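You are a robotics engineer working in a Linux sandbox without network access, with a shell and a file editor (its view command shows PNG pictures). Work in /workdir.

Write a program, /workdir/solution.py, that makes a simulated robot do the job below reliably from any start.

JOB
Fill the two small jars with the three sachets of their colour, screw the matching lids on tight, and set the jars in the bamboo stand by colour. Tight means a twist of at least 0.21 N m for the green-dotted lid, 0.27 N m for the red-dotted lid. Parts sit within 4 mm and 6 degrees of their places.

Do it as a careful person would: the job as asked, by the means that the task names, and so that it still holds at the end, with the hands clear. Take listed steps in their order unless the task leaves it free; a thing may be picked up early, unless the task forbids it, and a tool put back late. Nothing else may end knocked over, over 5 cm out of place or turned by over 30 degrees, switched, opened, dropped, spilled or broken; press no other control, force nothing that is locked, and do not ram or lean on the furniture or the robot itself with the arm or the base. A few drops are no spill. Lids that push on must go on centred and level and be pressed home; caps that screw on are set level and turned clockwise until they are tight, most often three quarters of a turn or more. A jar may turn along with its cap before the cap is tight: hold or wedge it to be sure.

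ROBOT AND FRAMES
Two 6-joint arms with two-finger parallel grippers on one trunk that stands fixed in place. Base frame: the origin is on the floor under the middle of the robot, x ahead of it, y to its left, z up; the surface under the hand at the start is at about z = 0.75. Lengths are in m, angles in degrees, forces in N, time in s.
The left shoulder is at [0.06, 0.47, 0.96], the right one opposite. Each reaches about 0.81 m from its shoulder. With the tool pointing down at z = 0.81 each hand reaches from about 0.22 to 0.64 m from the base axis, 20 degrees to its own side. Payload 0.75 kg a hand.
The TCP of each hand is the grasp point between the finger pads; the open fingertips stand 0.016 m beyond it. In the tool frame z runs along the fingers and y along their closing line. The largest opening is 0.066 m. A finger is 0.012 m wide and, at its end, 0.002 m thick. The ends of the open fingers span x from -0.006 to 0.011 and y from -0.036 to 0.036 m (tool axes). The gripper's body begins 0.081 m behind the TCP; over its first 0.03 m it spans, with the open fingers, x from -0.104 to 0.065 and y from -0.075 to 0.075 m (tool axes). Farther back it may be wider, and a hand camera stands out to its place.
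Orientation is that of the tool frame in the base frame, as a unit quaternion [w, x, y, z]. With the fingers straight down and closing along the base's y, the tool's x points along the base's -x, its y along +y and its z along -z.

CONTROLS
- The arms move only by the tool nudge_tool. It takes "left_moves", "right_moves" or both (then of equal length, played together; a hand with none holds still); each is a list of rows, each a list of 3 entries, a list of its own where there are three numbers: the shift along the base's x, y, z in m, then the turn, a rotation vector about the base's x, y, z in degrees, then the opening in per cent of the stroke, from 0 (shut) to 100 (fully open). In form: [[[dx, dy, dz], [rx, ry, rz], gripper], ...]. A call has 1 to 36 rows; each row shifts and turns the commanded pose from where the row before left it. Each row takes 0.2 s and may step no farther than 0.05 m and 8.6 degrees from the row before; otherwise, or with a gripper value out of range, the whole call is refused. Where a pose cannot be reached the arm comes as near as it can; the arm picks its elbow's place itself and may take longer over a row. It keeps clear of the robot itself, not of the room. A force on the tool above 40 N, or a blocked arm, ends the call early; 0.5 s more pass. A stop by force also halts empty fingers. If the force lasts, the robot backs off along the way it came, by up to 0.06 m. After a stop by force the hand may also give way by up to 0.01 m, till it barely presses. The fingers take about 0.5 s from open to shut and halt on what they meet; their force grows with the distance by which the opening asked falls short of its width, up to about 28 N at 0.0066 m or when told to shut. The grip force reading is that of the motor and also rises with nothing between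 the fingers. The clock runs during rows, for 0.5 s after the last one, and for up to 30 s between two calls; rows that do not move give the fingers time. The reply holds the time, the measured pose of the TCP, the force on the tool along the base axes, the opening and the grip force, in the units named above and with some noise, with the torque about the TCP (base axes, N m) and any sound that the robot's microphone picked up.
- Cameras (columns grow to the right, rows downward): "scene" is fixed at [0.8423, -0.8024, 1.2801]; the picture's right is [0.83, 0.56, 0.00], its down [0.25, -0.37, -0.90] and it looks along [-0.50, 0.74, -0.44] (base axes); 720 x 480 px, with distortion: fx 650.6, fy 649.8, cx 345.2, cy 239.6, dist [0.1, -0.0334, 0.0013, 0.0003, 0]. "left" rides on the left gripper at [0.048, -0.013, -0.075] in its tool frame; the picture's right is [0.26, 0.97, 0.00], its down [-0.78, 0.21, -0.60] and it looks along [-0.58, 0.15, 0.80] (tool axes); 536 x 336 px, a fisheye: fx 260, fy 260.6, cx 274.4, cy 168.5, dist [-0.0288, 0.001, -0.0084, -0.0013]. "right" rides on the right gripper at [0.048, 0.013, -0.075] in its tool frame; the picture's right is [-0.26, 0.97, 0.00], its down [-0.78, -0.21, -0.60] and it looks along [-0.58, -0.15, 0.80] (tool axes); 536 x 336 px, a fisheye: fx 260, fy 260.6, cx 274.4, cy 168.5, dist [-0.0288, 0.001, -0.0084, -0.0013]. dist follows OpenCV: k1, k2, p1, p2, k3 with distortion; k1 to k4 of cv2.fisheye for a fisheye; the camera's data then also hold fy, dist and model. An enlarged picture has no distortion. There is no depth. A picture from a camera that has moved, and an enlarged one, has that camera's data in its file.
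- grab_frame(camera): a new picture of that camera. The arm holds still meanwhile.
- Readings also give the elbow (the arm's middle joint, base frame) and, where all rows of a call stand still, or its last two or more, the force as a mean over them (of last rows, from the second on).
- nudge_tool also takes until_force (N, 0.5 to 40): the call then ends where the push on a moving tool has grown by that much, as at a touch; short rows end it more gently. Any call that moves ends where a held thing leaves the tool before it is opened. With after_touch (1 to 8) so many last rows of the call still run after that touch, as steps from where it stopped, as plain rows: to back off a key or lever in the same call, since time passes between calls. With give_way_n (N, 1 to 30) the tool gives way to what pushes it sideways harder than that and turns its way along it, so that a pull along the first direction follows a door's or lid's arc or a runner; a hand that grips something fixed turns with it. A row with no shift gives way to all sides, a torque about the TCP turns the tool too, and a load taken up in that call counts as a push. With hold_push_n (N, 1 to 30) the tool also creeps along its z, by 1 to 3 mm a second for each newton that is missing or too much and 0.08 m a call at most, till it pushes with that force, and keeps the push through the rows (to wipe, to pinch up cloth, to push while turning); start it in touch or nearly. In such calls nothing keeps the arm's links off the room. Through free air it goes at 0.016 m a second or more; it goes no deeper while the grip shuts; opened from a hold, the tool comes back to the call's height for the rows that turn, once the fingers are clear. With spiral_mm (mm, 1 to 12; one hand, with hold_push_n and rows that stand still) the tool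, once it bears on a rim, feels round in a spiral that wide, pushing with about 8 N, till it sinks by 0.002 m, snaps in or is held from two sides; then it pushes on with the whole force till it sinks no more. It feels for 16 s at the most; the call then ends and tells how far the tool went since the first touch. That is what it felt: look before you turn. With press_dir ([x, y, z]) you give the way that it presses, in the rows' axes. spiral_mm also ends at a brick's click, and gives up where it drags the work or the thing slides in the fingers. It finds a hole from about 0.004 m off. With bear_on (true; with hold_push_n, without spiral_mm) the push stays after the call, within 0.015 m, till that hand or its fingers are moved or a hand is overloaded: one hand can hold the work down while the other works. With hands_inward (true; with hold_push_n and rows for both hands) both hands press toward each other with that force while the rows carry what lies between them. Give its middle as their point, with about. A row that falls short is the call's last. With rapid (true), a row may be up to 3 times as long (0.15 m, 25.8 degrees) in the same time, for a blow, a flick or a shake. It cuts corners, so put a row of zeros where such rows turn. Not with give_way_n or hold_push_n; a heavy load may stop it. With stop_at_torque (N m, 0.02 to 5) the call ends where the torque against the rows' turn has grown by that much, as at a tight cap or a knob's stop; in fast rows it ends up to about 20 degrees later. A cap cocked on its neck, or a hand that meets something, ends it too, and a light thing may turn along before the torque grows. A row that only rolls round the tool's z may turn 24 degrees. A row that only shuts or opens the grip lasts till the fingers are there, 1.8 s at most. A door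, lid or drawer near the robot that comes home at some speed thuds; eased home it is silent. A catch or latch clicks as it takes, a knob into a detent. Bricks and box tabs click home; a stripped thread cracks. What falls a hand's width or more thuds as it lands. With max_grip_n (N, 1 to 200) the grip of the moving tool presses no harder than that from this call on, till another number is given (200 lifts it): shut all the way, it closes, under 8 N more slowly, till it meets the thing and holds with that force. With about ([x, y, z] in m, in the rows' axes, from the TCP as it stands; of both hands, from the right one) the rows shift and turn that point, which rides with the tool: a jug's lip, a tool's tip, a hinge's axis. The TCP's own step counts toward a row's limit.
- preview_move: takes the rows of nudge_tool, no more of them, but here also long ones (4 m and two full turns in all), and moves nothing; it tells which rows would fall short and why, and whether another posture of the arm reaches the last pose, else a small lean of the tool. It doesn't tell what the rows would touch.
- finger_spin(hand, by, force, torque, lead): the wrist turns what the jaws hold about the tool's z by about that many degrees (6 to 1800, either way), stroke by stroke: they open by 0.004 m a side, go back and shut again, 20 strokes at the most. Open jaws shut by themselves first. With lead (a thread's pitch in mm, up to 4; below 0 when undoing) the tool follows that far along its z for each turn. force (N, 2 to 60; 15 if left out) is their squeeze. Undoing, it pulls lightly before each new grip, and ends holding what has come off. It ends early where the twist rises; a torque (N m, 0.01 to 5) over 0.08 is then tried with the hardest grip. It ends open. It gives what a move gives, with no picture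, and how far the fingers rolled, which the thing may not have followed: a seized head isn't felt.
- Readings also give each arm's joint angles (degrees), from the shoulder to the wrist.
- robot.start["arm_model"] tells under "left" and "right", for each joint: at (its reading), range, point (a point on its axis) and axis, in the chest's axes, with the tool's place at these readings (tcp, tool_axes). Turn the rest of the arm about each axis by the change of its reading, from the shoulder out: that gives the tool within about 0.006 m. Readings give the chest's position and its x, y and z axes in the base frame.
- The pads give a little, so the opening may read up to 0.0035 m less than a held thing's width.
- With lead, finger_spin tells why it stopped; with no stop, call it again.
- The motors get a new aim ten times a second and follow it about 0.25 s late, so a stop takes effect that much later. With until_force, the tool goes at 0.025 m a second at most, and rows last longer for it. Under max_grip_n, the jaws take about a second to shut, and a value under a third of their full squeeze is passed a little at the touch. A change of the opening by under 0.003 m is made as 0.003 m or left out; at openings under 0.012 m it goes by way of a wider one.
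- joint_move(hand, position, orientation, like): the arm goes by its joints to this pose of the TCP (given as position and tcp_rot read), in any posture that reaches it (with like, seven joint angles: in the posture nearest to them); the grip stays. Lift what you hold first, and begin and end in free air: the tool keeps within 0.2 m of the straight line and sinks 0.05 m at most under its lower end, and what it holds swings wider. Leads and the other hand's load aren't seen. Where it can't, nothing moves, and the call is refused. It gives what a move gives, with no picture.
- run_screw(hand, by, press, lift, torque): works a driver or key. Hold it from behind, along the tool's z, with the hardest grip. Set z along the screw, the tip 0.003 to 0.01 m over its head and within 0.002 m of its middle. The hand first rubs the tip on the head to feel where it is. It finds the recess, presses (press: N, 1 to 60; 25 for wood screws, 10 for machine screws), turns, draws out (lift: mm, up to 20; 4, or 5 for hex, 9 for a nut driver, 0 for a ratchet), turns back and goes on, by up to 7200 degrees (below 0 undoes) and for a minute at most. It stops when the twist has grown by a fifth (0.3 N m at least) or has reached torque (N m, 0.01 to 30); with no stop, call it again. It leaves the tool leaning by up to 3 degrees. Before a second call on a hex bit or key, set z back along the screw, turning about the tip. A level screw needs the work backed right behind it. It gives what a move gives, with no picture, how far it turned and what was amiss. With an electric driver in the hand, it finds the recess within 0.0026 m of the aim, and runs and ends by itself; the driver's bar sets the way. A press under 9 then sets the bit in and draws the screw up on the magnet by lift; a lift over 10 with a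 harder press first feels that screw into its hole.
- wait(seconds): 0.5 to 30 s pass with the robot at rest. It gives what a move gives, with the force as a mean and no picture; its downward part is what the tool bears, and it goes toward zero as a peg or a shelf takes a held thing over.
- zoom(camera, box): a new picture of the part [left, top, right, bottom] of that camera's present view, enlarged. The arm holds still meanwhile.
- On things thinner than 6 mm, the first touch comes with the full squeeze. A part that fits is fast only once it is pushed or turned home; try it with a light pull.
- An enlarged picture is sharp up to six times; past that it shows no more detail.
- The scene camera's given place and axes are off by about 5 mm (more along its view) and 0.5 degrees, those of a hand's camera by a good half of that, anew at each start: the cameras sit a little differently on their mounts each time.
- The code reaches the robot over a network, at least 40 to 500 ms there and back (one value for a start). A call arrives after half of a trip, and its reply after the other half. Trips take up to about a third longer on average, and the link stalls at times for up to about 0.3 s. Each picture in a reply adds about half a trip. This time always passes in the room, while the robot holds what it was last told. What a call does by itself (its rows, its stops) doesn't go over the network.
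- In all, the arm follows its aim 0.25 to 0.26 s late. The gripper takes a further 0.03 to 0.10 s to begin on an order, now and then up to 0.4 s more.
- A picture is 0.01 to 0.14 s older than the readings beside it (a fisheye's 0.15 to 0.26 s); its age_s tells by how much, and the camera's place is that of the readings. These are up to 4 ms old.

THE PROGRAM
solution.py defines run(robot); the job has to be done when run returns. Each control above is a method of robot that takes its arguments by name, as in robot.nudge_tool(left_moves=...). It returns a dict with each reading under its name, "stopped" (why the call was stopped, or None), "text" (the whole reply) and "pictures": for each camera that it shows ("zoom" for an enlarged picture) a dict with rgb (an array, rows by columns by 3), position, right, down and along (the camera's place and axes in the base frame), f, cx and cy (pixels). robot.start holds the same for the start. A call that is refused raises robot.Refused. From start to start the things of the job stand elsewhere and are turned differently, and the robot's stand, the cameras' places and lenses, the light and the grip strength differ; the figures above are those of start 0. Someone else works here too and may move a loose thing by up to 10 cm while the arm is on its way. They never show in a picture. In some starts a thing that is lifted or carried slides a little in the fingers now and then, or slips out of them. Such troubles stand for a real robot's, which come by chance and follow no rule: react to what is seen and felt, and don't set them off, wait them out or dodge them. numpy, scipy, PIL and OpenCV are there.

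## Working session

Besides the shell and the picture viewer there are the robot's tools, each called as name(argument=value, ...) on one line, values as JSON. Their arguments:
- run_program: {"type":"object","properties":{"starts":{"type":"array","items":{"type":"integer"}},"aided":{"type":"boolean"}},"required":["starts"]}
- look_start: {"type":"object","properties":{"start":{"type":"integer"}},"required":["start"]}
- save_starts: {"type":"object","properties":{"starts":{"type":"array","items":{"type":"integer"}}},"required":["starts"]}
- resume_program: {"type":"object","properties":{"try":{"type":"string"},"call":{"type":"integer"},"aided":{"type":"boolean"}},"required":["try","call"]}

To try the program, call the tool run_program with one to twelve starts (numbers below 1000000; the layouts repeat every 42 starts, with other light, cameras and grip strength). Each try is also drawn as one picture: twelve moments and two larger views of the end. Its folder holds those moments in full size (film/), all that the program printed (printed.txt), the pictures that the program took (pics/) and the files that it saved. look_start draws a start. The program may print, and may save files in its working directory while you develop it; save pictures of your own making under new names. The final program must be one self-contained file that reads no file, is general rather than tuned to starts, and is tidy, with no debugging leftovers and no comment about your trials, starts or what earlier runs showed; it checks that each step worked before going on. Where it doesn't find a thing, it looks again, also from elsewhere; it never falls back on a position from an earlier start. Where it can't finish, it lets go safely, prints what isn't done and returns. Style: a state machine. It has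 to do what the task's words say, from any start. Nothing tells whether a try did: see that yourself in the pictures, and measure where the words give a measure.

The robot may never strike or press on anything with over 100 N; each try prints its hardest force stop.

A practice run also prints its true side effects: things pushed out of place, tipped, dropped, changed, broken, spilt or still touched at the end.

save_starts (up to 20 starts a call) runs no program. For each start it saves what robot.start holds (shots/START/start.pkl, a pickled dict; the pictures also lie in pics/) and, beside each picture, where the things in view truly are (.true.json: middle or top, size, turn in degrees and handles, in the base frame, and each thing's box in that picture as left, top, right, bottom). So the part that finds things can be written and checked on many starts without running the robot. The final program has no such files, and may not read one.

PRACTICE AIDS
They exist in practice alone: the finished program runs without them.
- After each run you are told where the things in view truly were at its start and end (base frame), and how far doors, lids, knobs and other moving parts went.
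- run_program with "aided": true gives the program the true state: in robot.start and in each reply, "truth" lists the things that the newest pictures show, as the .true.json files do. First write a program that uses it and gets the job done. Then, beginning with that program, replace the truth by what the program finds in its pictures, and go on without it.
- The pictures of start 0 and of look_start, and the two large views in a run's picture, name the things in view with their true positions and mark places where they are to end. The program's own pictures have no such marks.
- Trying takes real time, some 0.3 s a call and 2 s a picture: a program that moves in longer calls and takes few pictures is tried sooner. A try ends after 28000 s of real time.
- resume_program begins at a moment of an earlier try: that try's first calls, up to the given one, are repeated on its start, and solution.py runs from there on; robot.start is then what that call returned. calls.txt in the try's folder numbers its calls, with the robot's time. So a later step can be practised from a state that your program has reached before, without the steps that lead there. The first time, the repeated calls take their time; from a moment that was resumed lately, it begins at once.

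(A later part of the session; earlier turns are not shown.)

View /workdir/runs/018_start2/film.png

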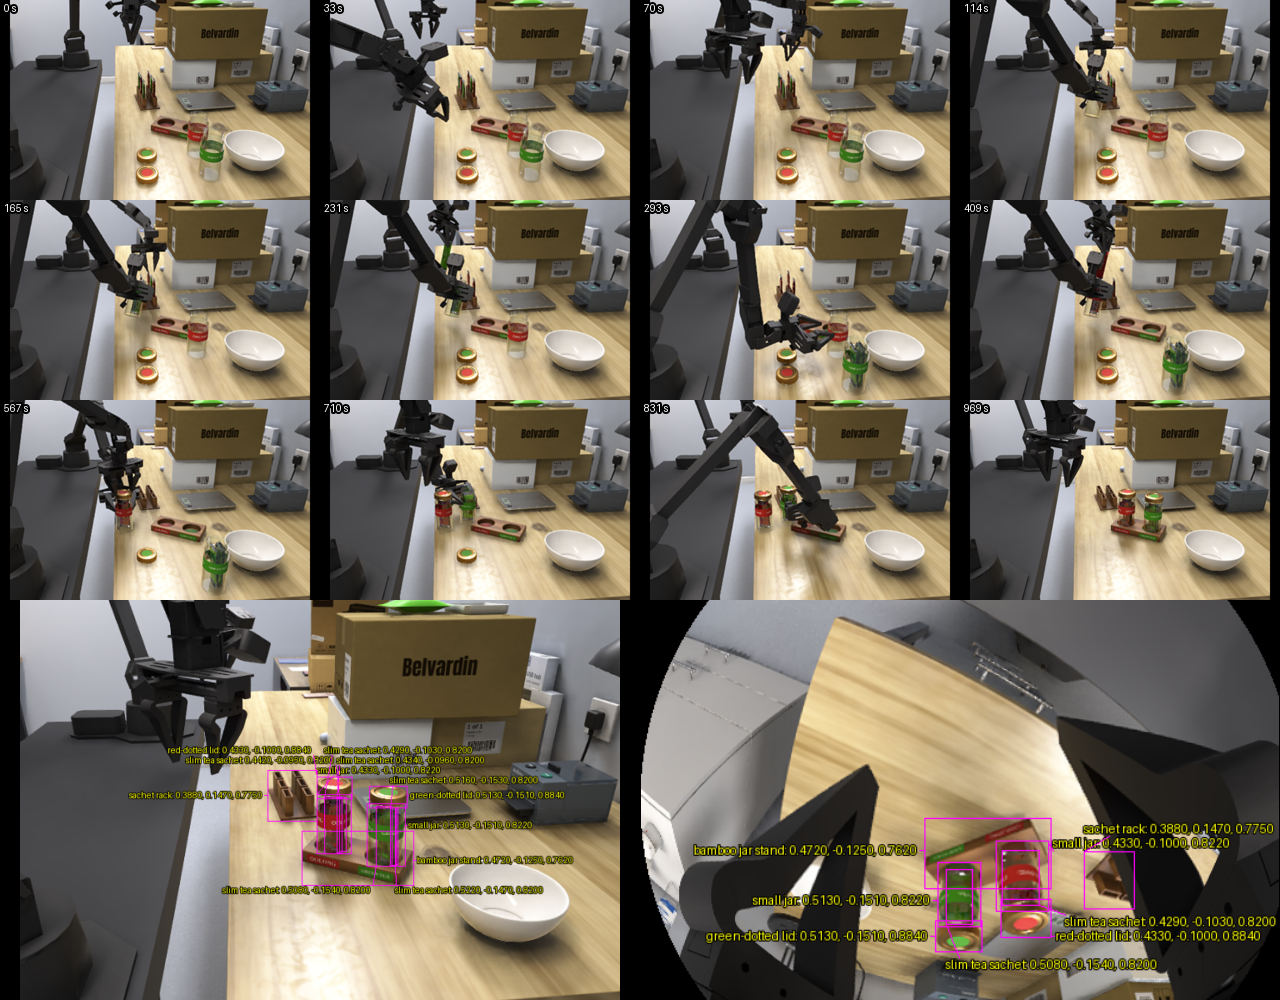

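```bash
cd /workdir && sed -n '/choose_step/,$p' runs/018_start2/out.txt | grep -v settle | sed 's/  */ /g; s/\[ /[/g; s/ \]/]/g' | cut -c1-150 | awk 'NR<=45 || NR>=118'
```

```text
#68 choose_step t 70 open 66.0 66.0
#68 take_jar green jar t 70 open 66.0 66.0
 #73 sight r green jar OK cov 0.65 odd 3.2 saw [0.2 0.6 1.8] now [502. -363.2 0.] y4 t0.1 ERR [0.8 -1.2 0.] tilt 0/0.1
 #78 touch r [-0.5 0.3 -0.4] [-0.1 0. 0.3] F [-3.3, 1.0, -1.9]
 #79 sight r green jar OK cov 0.61 odd 1.3 saw [-0.1 -0.7 0.5] now [500.9 -363.1 25.1] y27 t0.5 ERR [0.5 -0.9 0.1] tilt 0/0.5
#79 choose_step green jar t 96 open 66.0 57.3
#79 present_jar green jar t 96 open 66.0 57.3
#80 pick_sachet green jar t 105 open 66.0 57.3
 #83 sight l rack OK cov 1.00 odd 1.7 saw [-0.8 -0.1 -1.7] now [388.2 145.1 -0.3] y-84 t0.0 ERR [-0.8 -1.9 -0.3] tilt 0/0.0
 #89 touch l [-0.1 -0. -0.7] [0. 0. -0.1] F [4.2, -1.5, -2.9]
#89 insert_sachet green jar t 126 open 6.2 57.3
 #91 sight r green jar OK cov 0.62 odd 1.1 saw [-0.1 0.7 0.3] now [313. -61. 34.2] y72 t24.1 ERR [0.6 -3. 0.3] tilt 24/24.1
 #92 sight l green jar OK cov 0.79 odd 2.6 saw [0.7 1. -0.5] now [313.1 -60.2 34.3] y72 t23.7 ERR [-0.7 -2.5 0.6] tilt 24/23.7
 #98 PEEK jar ERR [-0.5 -2.5 0.2] tilt 24/23.6 sachet ERR [1.1 -3.6 -0.2] tilt 67/23.7
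 #99 touch l [-0. -0. 0.1] [0. -0. 0.2] F [-0.8, 1.3, -2.6]
 #100 touch l [0.4 -0.6 0.7] [-0. 0.3 -0.] F [3.0, -3.6, 1.1]
 #101 touch l [-0.3 -0.7 -0.5] [0. 0.2 0.] F [2.4, -3.0, -0.7]
 #102 touch l [-0.4 -0.6 0.6] [-0.1 0.2 -0.1] F [-4.4, 5.2, -2.8]
 #104 touch l [1. -1. -0.8] [0.1 -0. 0.1] F [6.7, -8.7, 1.4]
 #105 PEEK jar ERR [-0.6 -2.7 0.4] tilt 24/23.6 sachet 
#105 pick_sachet green jar t 156 open 20.1 57.3
 #108 sight l rack OK cov 0.99 odd 2.1 saw [-0.8 -0.5 -1.2] now [387.6 145.3 -0.3] y-84 t0.0 ERR [-0.4 -1.7 -0.3] tilt 0/0.0
 #113 touch l [-0.3 -0.3 -0.4] [0.1 0. -0.] F [6.4, -3.2, -0.2]
#113 insert_sachet green jar t 175 open 6.2 57.3
 #115 sight r green jar OK cov 0.62 odd 0.6 saw [-0.4 -0.9 0.1] now [313.3 -60.5 35.7] y72 t23.9 ERR [-0.4 -2.6 -0.] tilt 24/23.9
 #116 sight l green jar OK cov 0.78 odd 2.6 saw [0.6 1.1 -1.] now [313.5 -60. 35.7] y72 t23.5 ERR [-0.4 -2.4 0.1] tilt 24/23.5
 #124 PEEK jar ERR [-0.4 -2. 0.6] tilt 24/23.5 sachet ERR [0.3 -2.8 -0.6] tilt 67/23.7
 #125 touch l [-0.8 -1. -0.7] [-0. 0.1 0.] F [5.8, -7.3, 1.7]
 #126 touch l [-0.2 0.3 1.2] [0.1 -0.2 -0.2] F [-0.7, 3.2, 0.2]
 #127 touch l [-0.5 0.6 0.3] [0.1 0.1 -0.2] F [-7.3, 7.4, -4.9]
 #128 touch l [-0.3 0.6 0.8] [0. -0.3 0.] F [3.6, -5.0, 0.8]
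 #129 touch l [-1.1 0. -0.8] [0.1 -0. -0.3] F [-1.0, 1.8, -0.7]
 #131 touch l [1.5 0.3 -1.8] [-0. -0.1 -0.3] F [2.0, -4.3, -0.9]
 #132 PEEK jar ERR [-0.4 -2. 0.8] tilt 24/23.5 sachet 
#132 pick_sachet green jar t 210 open 20.1 57.3
 #135 sight l rack OK cov 1.00 odd 1.6 saw [-0.4 -0.4 -0.7] now [387.4 145.3 -0.2] y-84 t0.0 ERR [-0.6 -1.7 -0.2] tilt 0/0.0
 #139 touch l [-0.5 1.2 -1.1] [0.2 0.1 -0.] F [-4.2, 3.1, -3.4]
#139 insert_sachet green jar t 227 open 5.9 57.3
 #141 sight r green jar OK cov 0.58 odd 0.5 saw [-0.7 -0.3 0.2] now [313.3 -59.9 36.4] y72 t23.8 ERR [-0.4 -2.1 -0.3] tilt 23/23.8
 #142 sight l green jar OK cov 0.69 odd 2.2 saw [0.6 1.1 -0.1] now [313.5 -59.3 36.6] y72 t23.5 ERR [-0.5 -1.8 0.] tilt 23/23.5
 #148 PEEK jar ERR [-0.5 -1.8 0.] tilt 23/23.5 sachet ERR [0.9 -3.1 0.1] tilt 67/23.3
 #149 touch l [0.6 -0.2 -1.8] [0.2 -0.2 -0.2] F [-1.2, 3.1, -1.7]
 #150 touch l [1.3 -1.5 -0.3] [-0.1 -0.1 -0.2] F [1.5, -3.0, -0.5]
 #151 touch l [-0.9 -0.4 -1.9] [0.3 0.1 -0.2] F [-4.1, 4.0, -3.8]
 #152 touch l [0.7 -0.6 -0.7] [0.2 0.3 0.1] F [-0.5, 1.3, -1.1]
 #292 touch r [0.5 0.1 0.6] [-0.1 -0.3 -0.2] F [-1.8, -1.5, -2.3]
 #293 sight r red-dotted lid OK cov 1.00 odd 0.3 saw [0.2 0.5 0.3] now [339.8 -351.6 30.7] y53 t0.3 ERR [1.8 -1.6 -0.3] tilt 0/0.3
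#293 set_lid red jar t 540 open 56.4 58.3
 #295 sight r red jar OK cov 0.76 odd 2.1 saw [0.4 0.2 0.6] now [285.5 -87.3 0.1] y83 t0.0 ERR [1.5 -1.3 0.1] tilt 0/0.0
 #296 sight r red-dotted lid OK cov 1.00 odd 0.4 saw [-0.2 0.2 -0.2] now [337.8 -98.8 252.4] y169 t20.1 ERR [0.6 -1.2 -0.1] tilt 20/20.1
 #298 sight r red-dotted lid OK cov 1.00 odd 0.3 saw [0.1 -0.5 0.4] now [284.6 -86.6 155.7] y-150 t0.1 ERR [0.6 -1.6 -1.3] tilt 0/0.1
 #301 touch r [-0.4 0. 1.4] [0.1 0.1 -0.] F [0.1, -1.5, 1.4]
#301 screw_lid red jar t 558 open 56.4 58.3
 #328 twist [(80, 0.1), (92, 0.15), (104, 0.14), (116, 0.14), (128, 0.12), (140, 0.1), (152, 0.12), (164, 0.1)] sank 3.4 open 0.0583 0.0564
 #340 twist [(-139, 0.08), (-127, 0.19), (-124, 0.33), (-122, 0.28), (-119, 0.38), (-116, 0.48), (-114, 0.53)] sank 0.6 open 0.058 0.0564
 #343 touch r [0.4 0.8 0.7] [0.4 -0.3 0.2] F [1.8, 2.2, 1.0]
 #344 sight l red jar OK cov 0.62 odd 4.3 saw [0.8 0.6 -0.] now [287.2 -87. 0.1] y84 t0.0 ERR [2.2 -1. 0.1] tilt 0/0.0
 #345 sight r red-dotted lid OK cov 1.00 odd 1.5 saw [-0.9 0.3 -1.] now [286.9 -86.8 121.3] y84 t0.2 ERR [1.9 -1.7 -0.7] tilt 0/0.2
 #347 touch l [-0.1 -0.2 1.3] [-0.2 0. -0.1] F [-1.0, 1.1, -1.2]
 #348 sight l red jar OK cov 0.63 odd 3.0 saw [0.4 -0.4 0.2] now [286.7 -86.9 0.1] y86 t0.0 ERR [1.8 -0.9 0.1] tilt 0/0.0
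#348 choose_step red jar t 624 open 66.0 66.0
#348 take_jar green jar t 624 open 66.0 66.0
 #353 sight r green jar OK cov 0.64 odd 2.8 saw [-0.1 -0.7 -0.1] now [496.9 -405.4 0.1] y11 t0.1 ERR [1.9 -1.5 0.1] tilt 0/0.1
 #358 touch r [-2.1 -0.7 -1.7] [0.2 0.4 -0.1] F [-2.5, -0.5, -3.9]
 #359 sight r green jar OK cov 0.49 odd 0.8 saw [-0.3 -0.5 0.1] now [493.9 -406.6 23.5] y8 t0.8 ERR [1.9 -0.9 -0.5] tilt 0/0.8
#359 choose_step green jar t 660 open 66.0 56.4
#359 put_jar green jar t 660 open 66.0 56.4
 #361 sight r green jar OK cov 0.51 odd 0.5 saw [0.3 -0.3 0.4] now [494.3 -406.7 23.7] y8 t0.8 ERR [2.1 -1. -0.3] tilt 0/0.8
 #363 sight r green jar OK cov 0.51 odd 0.6 saw [-0.3 0.5 0.6] now [372.6 -45.7 19.4] y103 t0.6 ERR [0.3 -1.6 0.4] tilt 1/0.6
 #365 touch r [0.1 0.5 4.2] [0.5 0. 0.1] F [0.5, 1.6, -1.8]
 #367 touch r [1.2 0.9 2.5] [0.4 -0.2 0.1] F [3.7, 2.9, -3.4]
 #368 sight r green jar OK cov 0.64 odd 1.8 saw [-0.5 -1.1 0.6] now [373.7 -44.8 0.1] y103 t0.0 ERR [-0.3 -1.8 0.1] tilt 0/0.0
#368 choose_step green jar t 682 open 66.0 66.0
#368 steady_jar green jar t 682 open 66.0 66.0
 #373 sight l green jar OK cov 0.62 odd 2.1 saw [2.7 0.8 0.5] now [375.2 -44.7 0.2] y104 t0.0 ERR [1.1 -1.7 0.2] tilt 0/0.0
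 #380 sight l green jar OK cov 0.52 odd 2.1 saw [0.9 -0.1 0.] now [375.6 -44.6 0.2] y106 t0.0 ERR [1.6 -1.6 0.2] tilt 0/0.0
#380 pick_lid green jar t 710 open 56.4 66.0
 #383 sight r green-dotted lid OK cov 1.00 odd 0.9 saw [0.3 0.7 -0.2] now [346.4 -266.6 -0.1] y-1 t0.0 ERR [1.4 -1.6 -0.1] tilt 0/0.0
 #387 touch r [0.8 0.8 0.] [0.2 -0.2 0.1] F [2.0, 1.1, -0.6]
 #388 sight r green-dotted lid OK cov 1.00 odd 0.5 saw [-0. 0. -0.] now [347.1 -265.3 29.9] y36 t0.4 ERR [1.1 -1.4 -0.1] tilt 0/0.4
#388 set_lid green jar t 724 open 56.4 58.0
 #390 sight r green jar OK cov 0.85 odd 2.1 saw [-0. -0.4 0.6] now [375.2 -45.2 0.1] y106 t0.0 ERR [0.1 -1.2 -0.9] tilt 0/0.0
 #391 sight r green-dotted lid OK cov 1.00 odd 0.3 saw [0.1 0.1 0.1] now [396.9 -94.7 251.5] y114 t20.3 ERR [1. -1.2 -0.] tilt 20/20.3
 #393 sight r green-dotted lid OK cov 1.00 odd 0.2 saw [0.2 -0.4 0.3] now [375. -46.6 155.4] y-157 t0.5 ERR [1. -1.6 -0.6] tilt 1/0.5
 #396 touch r [0.2 0.2 1.2] [0.2 0. 0.2] F [2.5, 3.3, 0.1]
#396 screw_lid green jar t 742 open 56.4 58.0
 #422 twist [(78, 0.07), (90, 0.06), (102, 0.12), (114, 0.09), (126, 0.08), (138, 0.1), (150, 0.07), (162, 0.07)] sank 3.3 open 0.0583 0.0564
 #433 twist [(-139, 0.1), (-127, 0.1), (-116, 0.31), (-113, 0.35), (-110, 0.38), (-107, 0.51)] sank 0.5 open 0.058 0.0564
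 #436 touch r [-0.1 1.6 -1.3] [0.1 -0.1 0.1] F [1.4, 3.0, -0.8]
 #437 sight l green jar OK cov 0.52 odd 1.5 saw [1.1 1.2 0.2] now [376.2 -44.2 0.1] y105 t0.1 ERR [1.1 -2.2 0.1] tilt 0/0.1
 #438 sight r green-dotted lid OK cov 1.00 odd 1.8 saw [-0.1 0.2 -1.4] now [376.1 -44.1 121.2] y104 t0.4 ERR [1.1 -1.2 -0.8] tilt 0/0.4
 #440 touch l [0.6 -1.2 2.4] [-0.3 -0.3 0.2] F [-0.2, -0.1, 0.4]
 #441 sight l green jar OK cov 0.61 odd 1.1 saw [-0.1 0.4 0.1] now [376.1 -44. 0.1] y105 t0.1 ERR [1.1 -2. 0.1] tilt 0/0.1
#441 choose_step green jar t 806 open 66.0 66.0
#441 take_jar green jar t 806 open 66.0 66.0
 #445 sight r stand OK cov 0.98 odd 2.6 saw [-0.5 0.7 -1.5] now [473.3 -125.9 0.5] y147 t0.2 ERR [1.3 -0.9 0.5] tilt 0/0.2
 #448 sight r green jar OK cov 0.65 odd 3.2 saw [0.6 -0.9 -0.] now [376.2 -44.2 0.3] y105 t0.1 ERR [1.1 -2.2 0.3] tilt 0/0.1
 #454 touch r [-1.2 -0.7 -3.5] [-0.5 0.4 -0.1] F [8.1, 3.0, -6.3]
 #455 sight r green jar OK cov 0.62 odd 1.2 saw [0.1 -0.1 -0.1] now [373.3 -46.2 21.6] y109 t0.8 ERR [0.7 -2.4 -0.4] tilt 1/0.8
#455 choose_step green jar t 842 open 66.0 57.3
#455 put_jar green jar t 842 open 66.0 57.3
 #456 sight r green jar OK cov 0.62 odd 0.8 saw [0.3 0.5 0.1] now [373.3 -45.8 21.7] y109 t0.6 ERR [0.8 -2.3 -0.3] tilt 1/0.6
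#456 stand_jar green jar t 842 open 66.0 57.3
 #458 sight r green jar OK cov 0.58 odd 0.8 saw [-1. -0.2 0.1] now [510.8 -152.8 43.2] y35 t1.2 ERR [1.1 -1.3 0.2] tilt 1/1.2
 #463 sight l stand OK cov 1.00 odd 2.5 saw [-0.7 -3.3 1.2] now [473.3 -126.1 0.5] y147 t0.2 ERR [1.4 -1.1 0.5] tilt 0/0.2
 #464 sight l green jar OK cov 0.86 odd 3.0 saw [-0.2 1.1 1.] now [512.7 -151.1 38.] y35 t0.5 ERR [1.1 -0.3 0.] tilt 1/0.5
 #474 touch r [1.3 -1.4 0.3] [0.3 0.1 -0.2] F [0.3, -0.6, -4.2]
 #475 touch r [0.5 -0.4 2.5] [0.3 -0.4 0.1] F [0.0, 0.2, -0.8]
 #477 touch r [0.6 0.1 5.1] [0.6 -0.5 0.] F [-0.2, 0.5, -2.7]
 #478 sight r green jar OK cov 0.61 odd 1.7 saw [0.8 -0.4 -0.9] now [513.5 -151.7 6.4] y35 t0.2 ERR [0.3 -0.8 1.4] tilt 0/0.2
#478 choose_step green jar t 883 open 66.0 66.0
#478 take_jar red jar t 883 open 66.0 66.0
 #482 sight r stand OK cov 1.00 odd 1.9 saw [1.5 1.7 0.3] now [473.4 -126.2 0.5] y147 t0.2 ERR [1.5 -1.2 0.5] tilt 0/0.2
 #485 sight r red jar OK cov 0.58 odd 2.9 saw [-1. -1.2 -0.3] now [286. -87.7 0.1] y88 t0.0 ERR [1. -1.7 0.1] tilt 0/0.0
 #495 touch r [-0.8 -2.1 -2.8] [-0.5 0.3 0.] F [-2.8, -0.9, -3.1]
 #496 sight r red jar OK cov 0.54 odd 0.5 saw [-0. -0.2 0.1] now [285. -90.7 22.3] y80 t0.5 ERR [1.4 -2.4 0.3] tilt 0/0.5
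#496 choose_step red jar t 924 open 66.0 57.0
#496 put_jar red jar t 924 open 66.0 57.0
 #498 sight r red jar OK cov 0.56 odd 0.3 saw [-0.1 -0.3 0.3] now [285.3 -90.6 22.5] y80 t0.5 ERR [0.7 -2.3 0.5] tilt 0/0.5
#498 stand_jar red jar t 926 open 66.0 57.0
 #500 sight r red jar OK cov 0.55 odd 0.4 saw [-0.3 -0.5 0.] now [432.6 -103.8 42.7] y44 t1.1 ERR [1.2 -1.7 -0.3] tilt 1/1.1
 #504 sight l stand OK cov 0.77 odd 1.6 saw [-0.6 -1.3 0.1] now [473.5 -126.2 0.4] y147 t0.2 ERR [1.5 -1.2 0.4] tilt 0/0.2
 #505 sight l red jar OK cov 0.90 odd 1.6 saw [-0.3 0.4 0.6] now [434. -101.1 36.8] y45 t0.2 ERR [0.8 -1.3 -0.2] tilt 0/0.2
 #511 touch r [-0.3 -1. -0.9] [-0.2 0.1 -0.1] F [-2.0, -2.0, -2.0]
 #512 touch r [0.8 0.4 2.4] [0.4 -0.4 0.2] F [-1.7, 0.3, -2.6]
 #514 touch r [0.9 0. 3.] [0.5 -0.4 -0.] F [-3.5, -1.7, -0.2]
 #515 sight r red jar OK cov 0.62 odd 1.9 saw [-0.1 -0.7 -1.5] now [434.1 -101.1 6.5] y45 t0.0 ERR [1.2 -1. 1.5] tilt 0/0.0
#515 choose_step red jar t 956 open 66.0 66.0
#515 inspect red jar t 956 open 66.0 66.0
#515 finish red jar t 956 open 66.0 66.0
cpu 27.795863691 t 968.6
```

```bash
cd /workdir && ls && wc -l src/*.py && cat src/00_base.py src/10_picture.py src/20_arm.py
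```

```text
__pycache__
allfake.sh
an1.py
an10.py
an11.py
an12.py
an13.py
an14.py
an15.py
an16.py
an17.py
an18.py
an19.py
an2.py
an20.py
an21.py
an22.py
an23.py
an24.py
an3.py
an30.py
an31.py
an32.py
an33.py
an34.py
an35.py
an36.py
an37.py
an4.py
an5.py
an6.py
an7.py
an8.py
an9.py
body.py
build.sh
devdata.py
devlib.py
fake.py
geo.py
layouts.py
lib.py
mont.py
old
pics
plot.py
replay.py
runs
shots
solution.py
src
start0
t1.py
tmp
tools_montage.py
  216 src/00_base.py
  147 src/10_picture.py
  230 src/20_arm.py
  151 src/30_things.py
  168 src/40_scene.py
   50 src/45_table.py
  249 src/50_plans.py
   74 src/55_scout.py
  322 src/60_job.py
   98 src/dev.py
 1705 total
"""Fill two jars with tea sachets, screw their lids on tight and set them in the bamboo stand.

The right hand carries the jars and turns the lids. The left hand brings the sachets and steadies each
jar while its lid is turned. The things are found with the hand cameras, and the same sightings correct
the arms' readings. Lengths are in metres, angles in radians and poses are 4 x 4 matrices.
"""
import functools
import heapq
import itertools

import cv2
import numpy as np
from scipy.spatial import ConvexHull

DEG = np.pi / 180
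MM = 0.001
X, Y, Z = np.eye(3)
COLOURS = ("green", "red")
TABLE = 0.75
STROKE = 0.066


class Trouble(Exception):
    """A step did not work out."""


def require(condition, complaint):
    if not condition:
        raise Trouble(complaint)


# ---------------------------------------------------------------- geometry

def length(v):
    return np.linalg.norm(v, axis=-1)


def unit(v):
    return v / np.maximum(length(v), 1e-12)[..., None]


def rot(vector):
    return cv2.Rodrigues(np.asarray(vector, float))[0]


def rotvec(matrix):
    skew = np.array([matrix[2, 1] - matrix[1, 2], matrix[0, 2] - matrix[2, 0], matrix[1, 0] - matrix[0, 1]]) / 2
    angle = np.arctan2(length(skew), (np.trace(matrix) - 1) / 2)
    return unit(skew) * angle if angle < 3 else cv2.Rodrigues(np.ascontiguousarray(matrix))[0].ravel()


def frame(position=(0, 0, 0), axes=np.eye(3)):
    pose = np.eye(4)
    pose[:3, :3], pose[:3, 3] = axes, position
    return pose


def turn(vector):
    return frame(axes=rot(vector))


def twist(six):
    return frame(six[:3], rot(six[3:]))


def inverse(pose):
    return frame(-pose[:3, :3].T @ pose[:3, 3], pose[:3, :3].T)


def apply(pose, points):
    return np.asarray(points) @ pose[:3, :3].T + pose[:3, 3]


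def shifted(pose, shift):
    return frame(pose[:3, 3] + shift, pose[:3, :3])


def difference(to, start):
    """Shift and turn, along the base axes, that lead from one pose to another."""
    return np.r_[to[:3, 3] - start[:3, 3], rotvec(to[:3, :3] @ start[:3, :3].T)]


def stepped(pose, step):
    return frame(pose[:3, 3] + step[:3], rot(step[3:]) @ pose[:3, :3])


def adjoint(pose):
    """The matrix that carries a small shift and turn out of the frame at this pose."""
    matrix = np.kron(np.eye(2), pose[:3, :3])
    matrix[:3, 3:] = np.cross(pose[:3, 3], pose[:3, :3].T).T
    return matrix


def eased(count):
    """Shares of a way, in steps that are shorter at both ends."""
    shares = np.arange(1, count + 1) / count
    return shares - 0.4 * np.sin(2 * np.pi * shares) / (2 * np.pi)


def wrap(angle, period=2 * np.pi):
    return (angle + period / 2) % period - period / 2


def heading(vector):
    return np.arctan2(vector[1], vector[0])


def level(angle):
    return np.array([np.cos(angle), np.sin(angle), 0])


def tilt(pose):
    return np.arccos(np.clip(pose[2, 2], -1, 1))


def apart(pose, other):
    """The distance between two poses as seen from above."""
    return length(pose[:2, 3] - other[:2, 3])


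def on_table(xy, yaw=0.0):
    return frame((xy[0], xy[1], TABLE), rot(Z * yaw))


def tool_axes(yaw, pitch=0.0):
    """Fingers down and the camera facing yaw, then swung up that way by pitch."""
    return rot(Z * yaw) @ rot(-Y * pitch) @ np.diag([-1.0, 1, -1])


def backed(tool, distance=0.045):
    return tool @ frame(-Z * distance)


def ring(count):
    angles = (np.arange(count) + 0.5) * 2 * np.pi / count
    return np.stack([np.cos(angles), np.sin(angles), np.zeros(count)], 1)


def grid(*lines):
    return np.array(list(itertools.product(*lines)), float)


def box(low, high):
    return grid(*zip(low, high))


def block(size, at=np.zeros(3)):
    return box((-0.5, -0.5, 0), (0.5, 0.5, 1)) * size + at


def cylinder(radius, height):
    return np.concatenate([ring(16) * radius * 1.02 + Z * z for z in (0, height)])


class Body:
    """A shape made of convex parts, each given by its corners. With a pose it makes a solid."""

    def __init__(self, *parts):
        self.planes, points = [], []
        for corners in parts:
            hull = ConvexHull(corners)
            self.planes.append(np.unique(hull.equations.round(5), axis=0))
            for face in hull.simplices:
                for a, b in itertools.combinations(corners[np.sort(face)], 2):
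                    points.append(np.linspace(a, b, min(int(length(a - b) / 0.02), 12) + 2))
        self.points = np.unique(np.concatenate(points).round(4), axis=0)
        self.middle = (self.points.min(0) + self.points.max(0)) / 2
        self.radius = length(self.points - self.middle).max()

    def distance(self, points):
        return np.min([(points @ planes[:, :3].T + planes[:, 3]).max(-1) for planes in self.planes], axis=0)

    def hides(self, eye, points):
        """Which of the points lie behind it as seen from the eye."""
        hidden = np.zeros(len(points), bool)
        for planes in self.planes:
            rates = (points - eye) @ planes[:, :3].T + 1e-12
            shares = -(planes[:, :3] @ eye + planes[:, 3]) / rates
            enter, leave = np.where(rates < 0, shares, -9).max(1), np.where(rates > 0, shares, 9).min(1)
            hidden |= (0 < enter) & (enter < np.minimum(leave, 0.99))
        return hidden


def gap(solid, other, enough=0.05):
    """The distance between two solids, roughly so beyond enough."""
    (body, pose), (other_body, other_pose) = solid, other
    relative = inverse(other_pose) @ pose
    rough = other_body.distance(apply(relative, body.middle)) - body.radius
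    if rough > enough:
        return rough
    return min(other_body.distance(apply(relative, body.points)).min(),
               body.distance(apply(inverse(relative), other_body.points)).min())


# ---------------------------------------------------------------- choosing among options

UNFIT = 1000.0


def crowding(margin):
    """The cost of a margin: none from 25 mm up, and prohibitive under 2 mm."""
    return max(0.025 / margin - 1, 0.0) if margin > 2 * MM else UNFIT


def cheapest(options, costs):
    """The option with the least sum of costs, and that sum. costs(option) yields them one by one."""
    queue = [(0.0, number, costs(option), option) for number, option in enumerate(options)]
    while queue and queue[0][0] < UNFIT:
        total, number, rest, option = heapq.heappop(queue)
        cost = next(rest, None)
        if cost is None:
            return option, total
        heapq.heappush(queue, (total + cost, number, rest, option))
    return None, UNFIT


# ---------------------------------------------------------------- pictures

class Picture:
    """An image with its lens and with the camera's pose in the base frame."""

    def __init__(self, data):
        self.rgb = np.asarray(data["rgb"], np.float32)
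        self.size = np.array(self.rgb.shape[1::-1])
        self.focal = np.array([data["f"], data.get("fy", data["f"])])
        self.centre = np.array([data["cx"], data["cy"]])
        self.fisheye = data["dist"] if data.get("model") == "fisheye" else None
        u, _, v = np.linalg.svd(np.array([data["right"], data["down"], data["along"]], float).T)
        self.pose = frame(data["position"], u @ v)
        self.joints = None
        self._maps = {}

    @property
    def eye(self):
        return self.pose[:3, 3]

    def _radius(self, angle):
        """How far from the picture's centre a ray at this angle falls, in focal lengths."""
        if self.fisheye is None:
            return np.tan(angle)
        return angle * np.polyval([*self.fisheye[::-1], 1], angle ** 2)

    def pixels(self, points):
        local = (np.asarray(points) - self.eye) @ self.pose[:3, :3]
        aside = length(local[..., :2]) + 1e-12
        radius = self._radius(np.minimum(np.arctan2(aside, local[..., 2]), 1.4))
        return local[..., :2] * (radius / aside)[..., None] * self.focal + self.centre

    def on_plane(self, pixel, height):
        """Where the ray through a pixel meets the level plane at this height above the table."""
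        aside = (pixel - self.centre) / self.focal
        angles = np.linspace(0, 1.4, 300)
        angle = np.interp(length(aside), self._radius(angles), angles)
        ray = self.pose[:3, :3] @ np.r_[unit(aside) * np.sin(angle), np.cos(angle)]
        return self.eye + ray * (TABLE + height - self.eye[2]) / min(ray[2], -0.02)

    def contains(self, pixels, margin=4):
        return np.all((pixels >= margin) & (pixels <= self.size - 1 - margin), axis=-1)

    def map(self, kind):
        """How much each pixel looks like a kind of surface, from 0 to 1."""
        if kind not in self._maps:
            red, green, blue = np.moveaxis(np.log(cv2.GaussianBlur(self.rgb, (0, 0), 0.9) + 10), -1, 0)
            if kind == "red":
                value = (red - green - np.maximum(green - blue, 0) - 0.1) / 0.5
            elif kind == "green":
                value = (np.minimum(green - red, green - blue) - 0.03) / 0.3
            elif kind == "brown":
                table = (green - blue > 0.1) & (np.abs(red - green - 0.12) < 0.1) & (red > np.log(120))
                value = (red - green - np.median(np.append((red - green)[table], 0.1)) - 0.04) / 0.1
            else:
                value = (np.log(105) - np.maximum(red, np.maximum(green, blue))) / 0.5
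            self._maps[kind] = np.clip(value, 0, 1).astype(np.float32)
        return self._maps[kind]

    def sample(self, kind, pixels):
        image = self.rgb if kind == "rgb" else self.map(kind)
        flat = np.asarray(pixels, np.float32).reshape(-1, 2)
        values = cv2.remap(image, np.resize(flat, (-(-len(flat) // 512), 512, 2)), None, cv2.INTER_LINEAR)
        return values.reshape((-1,) + image.shape[2:])[:len(flat)].reshape(np.shape(pixels)[:-1] + image.shape[2:])

    def patches(self, kind, height, least=25):
        """Where the larger patches of a kind of surface lie, if they are at this height and near the robot."""
        _, _, stats, middles = cv2.connectedComponentsWithStats((self.map(kind) > 0.5).astype(np.uint8))
        points = [self.on_plane(middle, height) for middle in middles[1:][stats[1:, cv2.CC_STAT_AREA] >= least]]
        return [point for point in points if 0.15 < point[0] < 0.85 and abs(point[1]) < 0.8]

    def edges(self, kind, pixels, normals, reach):
        """Where a surface ends along each normal, to a fraction of a pixel, and whether it plainly does."""
        steps = np.arange(-reach - 3, reach + 4.0)
        p = self.sample(kind, pixels[:, None] + normals[:, None] * steps[:, None])
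        drop = p[:, :-6] + p[:, 1:-5] + p[:, 2:-4] - p[:, 4:-2] - p[:, 5:-1] - p[:, 6:]
        best = (drop * (1 - 0.3 * (steps[3:-3] / reach) ** 2)).argmax(1)
        found = pixels + normals * steps[3:-3][best, None]
        colours = self.sample("rgb", found[:, None] + normals[:, None] * np.linspace(-4, 4, 17)[:, None])
        near, far = colours[:, :3].mean(1), colours[:, -3:].mean(1)
        share = np.einsum("ijk,ik->ij", colours - far[:, None], near - far) / (length(near - far)[:, None] ** 2 + 1)
        found += normals * (np.clip(share, 0, 1).sum(1) * 0.5 - 4.25)[:, None]
        return found, (drop.max(1) > 0.75) & self.contains(found)

    def match(self, thing, pose, reach):
        """Slide a thing's outline over the table round a pose. Gives the best score, up to 1, and its pose."""
        step = max(MM, reach / 10)
        line = np.arange(-reach, reach + step / 2, step)
        shifts = grid(line, line, [0])[:, None]
        scores = [np.zeros((len(shifts), 1))]
        for kind, points, outward in thing.outline(apply(inverse(pose), self.eye)):
            if len(points):
                inside, outside = (self.sample(kind, self.pixels(apply(pose, (points + outward * off)[::2]) + shifts))
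                                   for off in (-1.2 * step, 1.2 * step))
                scores.append(inside - outside)
        scores = np.concatenate(scores, 1).mean(1)
        return scores.max(), shifted(pose, shifts[scores.argmax(), 0])


class Sighting:
    """A thing's pose fitted to its edges in one picture. cover is the share of them that fit."""

    def __init__(self, picture, thing, pose, in_view, reaches=(10, 5, 3)):
        self.picture, self.pose, self.cover = picture, pose, 0.0
        prior = 1 / np.array([0.01, 0.01, 0.01, 0.05, 0.05, 0.001 if thing.is_round else 0.1]) ** 2
        for reach in reaches:
            points, found, normals, total = self._edges(thing, in_view, reach)
            if len(points) < 14:
                self.cover = 0.0
                return
            start = self.pose

            def misses(step):
                return np.sum((picture.pixels(apply(start @ twist(step), points)) - found) * normals, 1)

            step, scale = np.zeros(6), max(reach / 5, 0.5)
            for looseness in (4, 3, 2, 1, 1, 1, 1):
                miss = misses(step)
                slopes = np.stack([(misses(step + d) - miss) / 1e-5 for d in np.eye(6) * 1e-5], 1)
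                weights = 1 / (scale ** 2 + (miss / looseness) ** 2)
                self.information = slopes.T @ (slopes * weights[:, None]) + np.diag(prior)
                drift = difference(inverse(pose) @ start @ twist(step), frame())
                step -= np.linalg.solve(self.information, slopes.T @ (miss * weights) + prior * drift)
            self.pose = start @ twist(step)
            self.cover = np.sum(np.abs(misses(step)) < 1.2) / total

    def _edges(self, thing, in_view, reach):
        picture, rows, total = self.picture, [np.zeros((0, 7))], 0
        for kind, points, outward in thing.outline(apply(inverse(self.pose), picture.eye)):
            if len(points) < 3:
                continue
            pixels = picture.pixels(apply(self.pose, points))
            away = picture.pixels(apply(self.pose, points + outward * MM)) - pixels
            ahead, behind = np.roll(pixels, -1, 0) - pixels, pixels - np.roll(pixels, 1, 0)
            lengths = length([ahead, behind])
            along = np.where((lengths[0] < lengths[1])[:, None], ahead, behind)
            along = np.where((lengths.max(0) < 1.3 * lengths.min(0))[:, None], ahead + behind, along)
            normals = unit(along[:, ::-1] * [1, -1])
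            normals *= np.sign(np.sum(normals * away, 1))[:, None]
            found, plain = picture.edges(kind, pixels, normals, reach)
            visible = in_view(apply(self.pose, points))
            rows.append(np.concatenate([points, found, normals], 1)[plain & visible])
            total += visible.sum()
        rows = np.concatenate(rows)
        return rows[:, :3], rows[:, 3:5], rows[:, 5:], total


# ---------------------------------------------------------------- arms

@functools.lru_cache(maxsize=None)
def hand_body(opening_mm):
    """Fingers, rail, cameras, motor and wrist, in the tool's frame."""
    half = opening_mm / 2
    finger = np.concatenate([grid((-2, 8), (half, half + 2), [17]), grid((-22, 28), (half + 4, half + 22), (-40, -68))])
    parts = (finger, finger * (1, -1, 1), box((-30, -75, -95), (35, 75, -68)), box((35, -30, -92), (65, 30, -72)),
             box((-110, -24, -135), (17, 24, -92)), box((-35, -35, -230), (35, 35, -95)))
    return Body(*(part * MM for part in parts))


class Arm:
    """One arm with its camera. Its poses are true ones: the readings, corrected by its calibration."""

    LOW = np.array([-172, -101, 4, -172, -102, -172]) * DEG
    HIGH = np.array([172, 68, 175, 172, 123, 172]) * DEG
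    LEAST_STEP = np.array([0.05, 0.05, 0.07, 0.15, 0.12, 0.25]) * DEG
    FOREARM = Body(box((-0.02, -0.04, -0.04), (0.3, 0.04, 0.04)))
    holder = None

    def __init__(self, robot, side, pair):
        self.robot, self.side, self.pair = robot, side, pair
        model = robot.start["arm_model"][side]
        points, chest = np.array(model["point"]), np.array(robot.start["chest position"])
        self.shoulder = chest + points[1]
        self.upper, self.fore, self.hand = length(np.diff([*points[1::2], model["tcp"]], axis=0))
        self.crank = np.arccos((points[3] - points[1])[2] / self.upper) - model["at"][1] * DEG
        self.signs = np.array([1, 1, 1, 1, 1, 1] if side == "right" else [-1, 1, 1, -1, 1, -1])
        self.lens = Picture(robot.start["pictures"][side])
        self.mount = inverse(frame(chest + model["tcp"], np.array(model["tool_axes"]).T)) @ self.lens.pose
        self.errors, self.slots = np.zeros(12), None
        self.grip = 100.0
        self.lag = np.zeros((6, 2))
        self.lag_doubt = np.array([np.diag([0, slack * DEG]) ** 2 for slack in (0.05, 0.2, 0.1, 0.05, 0.08, 0.05)])
        self._read(robot.start)
        self._restart(self._lead(self.joints, 0))

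    # -- kinematics

    def links(self, q):
        """The poses of the forearm and of the tool at these joint angles."""
        waist = rot(Z * q[0])
        elbow = self.shoulder + waist @ rot(Y * (q[1] + self.crank)) @ Z * self.upper
        forearm = waist @ rot(Y * (q[1] + q[2] - np.pi / 2))
        hand = forearm @ rot(X * q[3]) @ rot(Y * q[4]) @ rot(X * q[5])
        tcp = elbow + forearm[:, 0] * self.fore + hand[:, 0] * self.hand
        return frame(elbow, forearm), frame(tcp, hand @ rot(Y * np.pi / 2))

    def forward(self, q):
        return self.links(q)[1]

    def solve(self, tool, near=None):
        """The joint angles for a tool pose, stretched toward it if it is too far."""
        to_wrist = tool[:3, 3] - tool[:3, 2] * self.hand - self.shoulder
        span, upper, fore = length(to_wrist), self.upper, self.fore
        lift = np.arccos(np.clip((upper ** 2 + span ** 2 - fore ** 2) / (2 * upper * span), -1, 1))
        bend = np.arccos(np.clip((span ** 2 - upper ** 2 - fore ** 2) / (2 * upper * fore), -1, 1))
        q = np.zeros(6)
        q[:3] = heading(to_wrist), np.arctan2(length(to_wrist[:2]), to_wrist[2]) - lift - self.crank, bend + self.crank
        m = (rot(Z * q[0]) @ rot(Y * (q[1] + q[2] - np.pi / 2))).T @ tool[:3, :3] @ rot(-Y * np.pi / 2)
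        q[3:] = np.arctan2(m[1, 0], -m[2, 0]), np.arccos(np.clip(m[0, 0], -1, 1)), np.arctan2(m[0, 1], m[0, 2])
        if abs(wrap(q[3] - (0 if near is None else near[3]))) > np.pi / 2:
            q[3:] = wrap(q[3] + np.pi), -q[4], wrap(q[5] + np.pi)
        return q if near is None else near + wrap(q - near)

    def tool_at(self, q):
        return self.forward(q + self.errors[:6])

    def camera_at(self, q):
        return self.tool_at(q) @ self.mount @ twist(self.errors[6:])

    def joints_for(self, tool, near=None):
        return self.solve(tool, near) - self.errors[:6]

    def bearing(self, point):
        return heading(point - self.shoulder)

    def strain(self, q):
        """The cost of coming near the arm's full stretch or a joint's limit."""
        stretch = (self.upper + self.fore) * (1 - np.cos((q[2] - self.crank) / 2))
        return crowding(stretch) + crowding(0.3 * min((q - self.LOW).min(), (self.HIGH - q).min()))

    def solids(self, q, opening=None):
        forearm, tool = self.links(q + self.errors[:6])
        return [(hand_body(round((self.opening if opening is None else opening) / MM)), tool), (self.FOREARM, forearm)]

    # -- readings

    @property
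    def pose(self):
        return self.tool_at(self.joints)

    @property
    def opening(self):
        return self.reading[self.side + "_opening"]

    @property
    def torque(self):
        return np.array(self.reading[self.side + "_wrist_torque"])

    def _read(self, reply):
        self.reading = reply
        w, *v = reply[self.side + "_tcp_rot"]
        tool = frame(reply[self.side + "_position"], rot(unit(np.array(v)) * 2 * np.arctan2(length(v), w)))
        angles = np.delete(reply[self.side + "_joint angles"], 2) * DEG * self.signs
        self.joints = self.solve(tool, angles) if abs(angles[4]) > 10 * DEG and angles[2] > 25 * DEG else angles

    # -- motion

    def _lead(self, q, ways):
        """How far the command must lead each joint: against its weight, and against friction on its way."""
        upper, fore, hand = np.sin(q[1] + self.crank), np.sin(q[1] + q[2]), np.sin(q[1] + q[2] + q[4])
        sag = np.array([0, 1.04 * upper + 0.71 * fore + 0.4 * hand, 0.05 * fore + 0.32 * hand, 0, 0.24 * hand, 0])
        slack = np.array([0.16, 0.86 + 0.45 * upper, 0.4 + 0.11 * upper, 0.08, 0.22, 0.15])
        return (ways * slack - sag) * DEG + self.lag[:, 0] + ways * self.lag[:, 1]

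    def _learn_lag(self, moved, ways, misses):
        """Correct the lead of each joint that was to move by how far it has missed its goal."""
        self.lag_doubt[:, 0, 0] += (0.04 * DEG) ** 2 + (0.003 * length(moved)) ** 2
        for j in np.flatnonzero(ways):
            h = np.array([1, ways[j]])
            gain = self.lag_doubt[j] @ h / (h @ self.lag_doubt[j] @ h + (0.12 * DEG) ** 2)
            self.lag[j] += gain * np.clip(misses[j], -DEG, DEG)
            self.lag_doubt[j] -= np.outer(gain, h @ self.lag_doubt[j])

    def _restart(self, lead):
        """At the start and after a stop the command begins anew from about where the tool is."""
        self.lag[:, 0] = 0
        self.lag_doubt[:, 0, 0] += (0.3 * DEG) ** 2
        self.command = self.forward(self.joints + lead)

    def send(self, poses, **options):
        """Command poses as they are."""
        rows = []
        for pose in poses:
            step = difference(pose, self.command)
            count = int(max(length(step[:3]) / 0.049, length(step[3:]) / (8.4 * DEG))) + 1
            shift, spin = np.round(step[:3] / count, 4), np.round(step[3:] / count / DEG, 1)
            rows += [[shift.tolist(), spin.tolist(), self.grip]] * count
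            self.command = stepped(self.command, np.r_[shift, spin * DEG] * count)
        for first in range(0, len(rows), 36):
            reply = self.robot.nudge_tool(**{self.side + "_moves": rows[first:first + 36]}, **options)
            for arm in self.pair:
                arm._read(reply)
            short = [name for name in reply if "out of reach" in name]
            if reply["stopped"] or short:
                self._restart(0 if reply["stopped"] else self._lead(self.joints, 0))
                raise Trouble(f"the {self.side} arm was stopped: {reply['stopped'] or reply[short[0]]}")

    def at_rest(self, q):
        """The command that just bears the arm's weight, so that it doesn't creep on."""
        return self.forward(q + self._lead(q, 0))

    def follow(self, path, touching=False):
        """Lead the arm through a list of joint angles, one a row, making up for the joints' lag."""
        before = q = self.joints
        ways, poses = np.zeros(6), []
        for goal in path + path[-1:] * 2:
            moving = np.abs(goal - q) > self.LEAST_STEP
            ways, q = np.where(moving, np.sign(goal - q), ways), np.where(moving, goal, q)
            poses.append(self.forward(q + self._lead(q, ways)))
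        self.send(poses + [self.at_rest(q)])
        if not touching:
            self._learn_lag(q - before, ways, q - self.joints)

    def line(self, q, goal, speed=0.15):
        """Joint angles, one a row, that take the tool straight to a pose."""
        start, path = self.tool_at(q), [q]
        step = difference(goal, start)
        for share in eased(int(1.4 * max(length(step[:3]) / (0.2 * speed), length(step[3:]) / (7 * DEG))) + 1):
            path.append(self.joints_for(stepped(start, step * share), path[-1]))
        return path[1:]

    def arc(self, q, goal):
        """Joint angles, one a row, that take the tool to a pose by turning all joints evenly."""
        change = self.joints_for(goal) - q
        count = int(np.abs(change * [2, 2, 1.5, 1, 1, 0.8]).max() / (5 * DEG)) + 1
        return [q + change * share for share in eased(count)]

    def roll_to(self, angle):
        """Joint angles, one a row, that turn the last joint alone."""
        change = np.eye(6)[5] * (angle - self.joints[5])
        return [self.joints + change * share for share in eased(int(abs(change[5]) / (6 * DEG)) + 1)]

    def move(self, *goals, speed=0.06, touching=False):
        path = [self.joints]
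        for goal in goals:
            path += self.line(path[-1], goal, speed)
        self.follow(path[1:], touching)

    def miss(self, goal):
        step = difference(goal, self.pose)
        return max(length(step[:3]), 0.1 * length(step[3:]))

    def settle(self, goal, within=MM, speed=0.06):
        """Go straight to a pose through free air and trim till it is met that nearly."""
        if self.miss(goal) > 4 * MM:
            self.move(goal, speed=speed)
        for _ in range(8):
            if self.miss(goal) < within:
                return
            self.follow([self.joints + 0.9 * (self.joints_for(goal, self.joints) - self.joints)])
        require(self.miss(goal) < within + 2 * MM, f"the {self.side} hand doesn't get to its aim")

    def set_grip(self, width, force=200):
        self.grip = float(np.clip(100 * width / STROKE, 0, 100))
        self.send([self.command] * 3, max_grip_n=force)

    # -- camera

    def _picture(self, data):
        picture = Picture(data)
        self.joints = picture.joints = self.solve(picture.pose @ inverse(self.mount), self.joints)
        picture.pose = self.camera_at(self.joints)
        return picture

    def look(self):
        return self._picture(self.robot.grab_frame(camera=self.side)["pictures"][self.side])

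    def zoom(self, points):
        """An enlarged picture of these points, as far as the camera has them in view."""
        self.lens.pose = self.camera_at(self.joints)
        pixels = np.clip(self.lens.pixels(points), 0, self.lens.size)
        half = np.clip(np.ptp(pixels, axis=0).max() / 2 + 6, 40, 160)
        middle = np.clip((pixels.min(0) + pixels.max(0)) / 2, half, self.lens.size - half)
        corners = np.clip(np.r_[middle - half, middle + half], 0, np.tile(self.lens.size, 2))
        return self._picture(self.robot.zoom(camera=self.side, box=corners.tolist())["pictures"]["zoom"])
```

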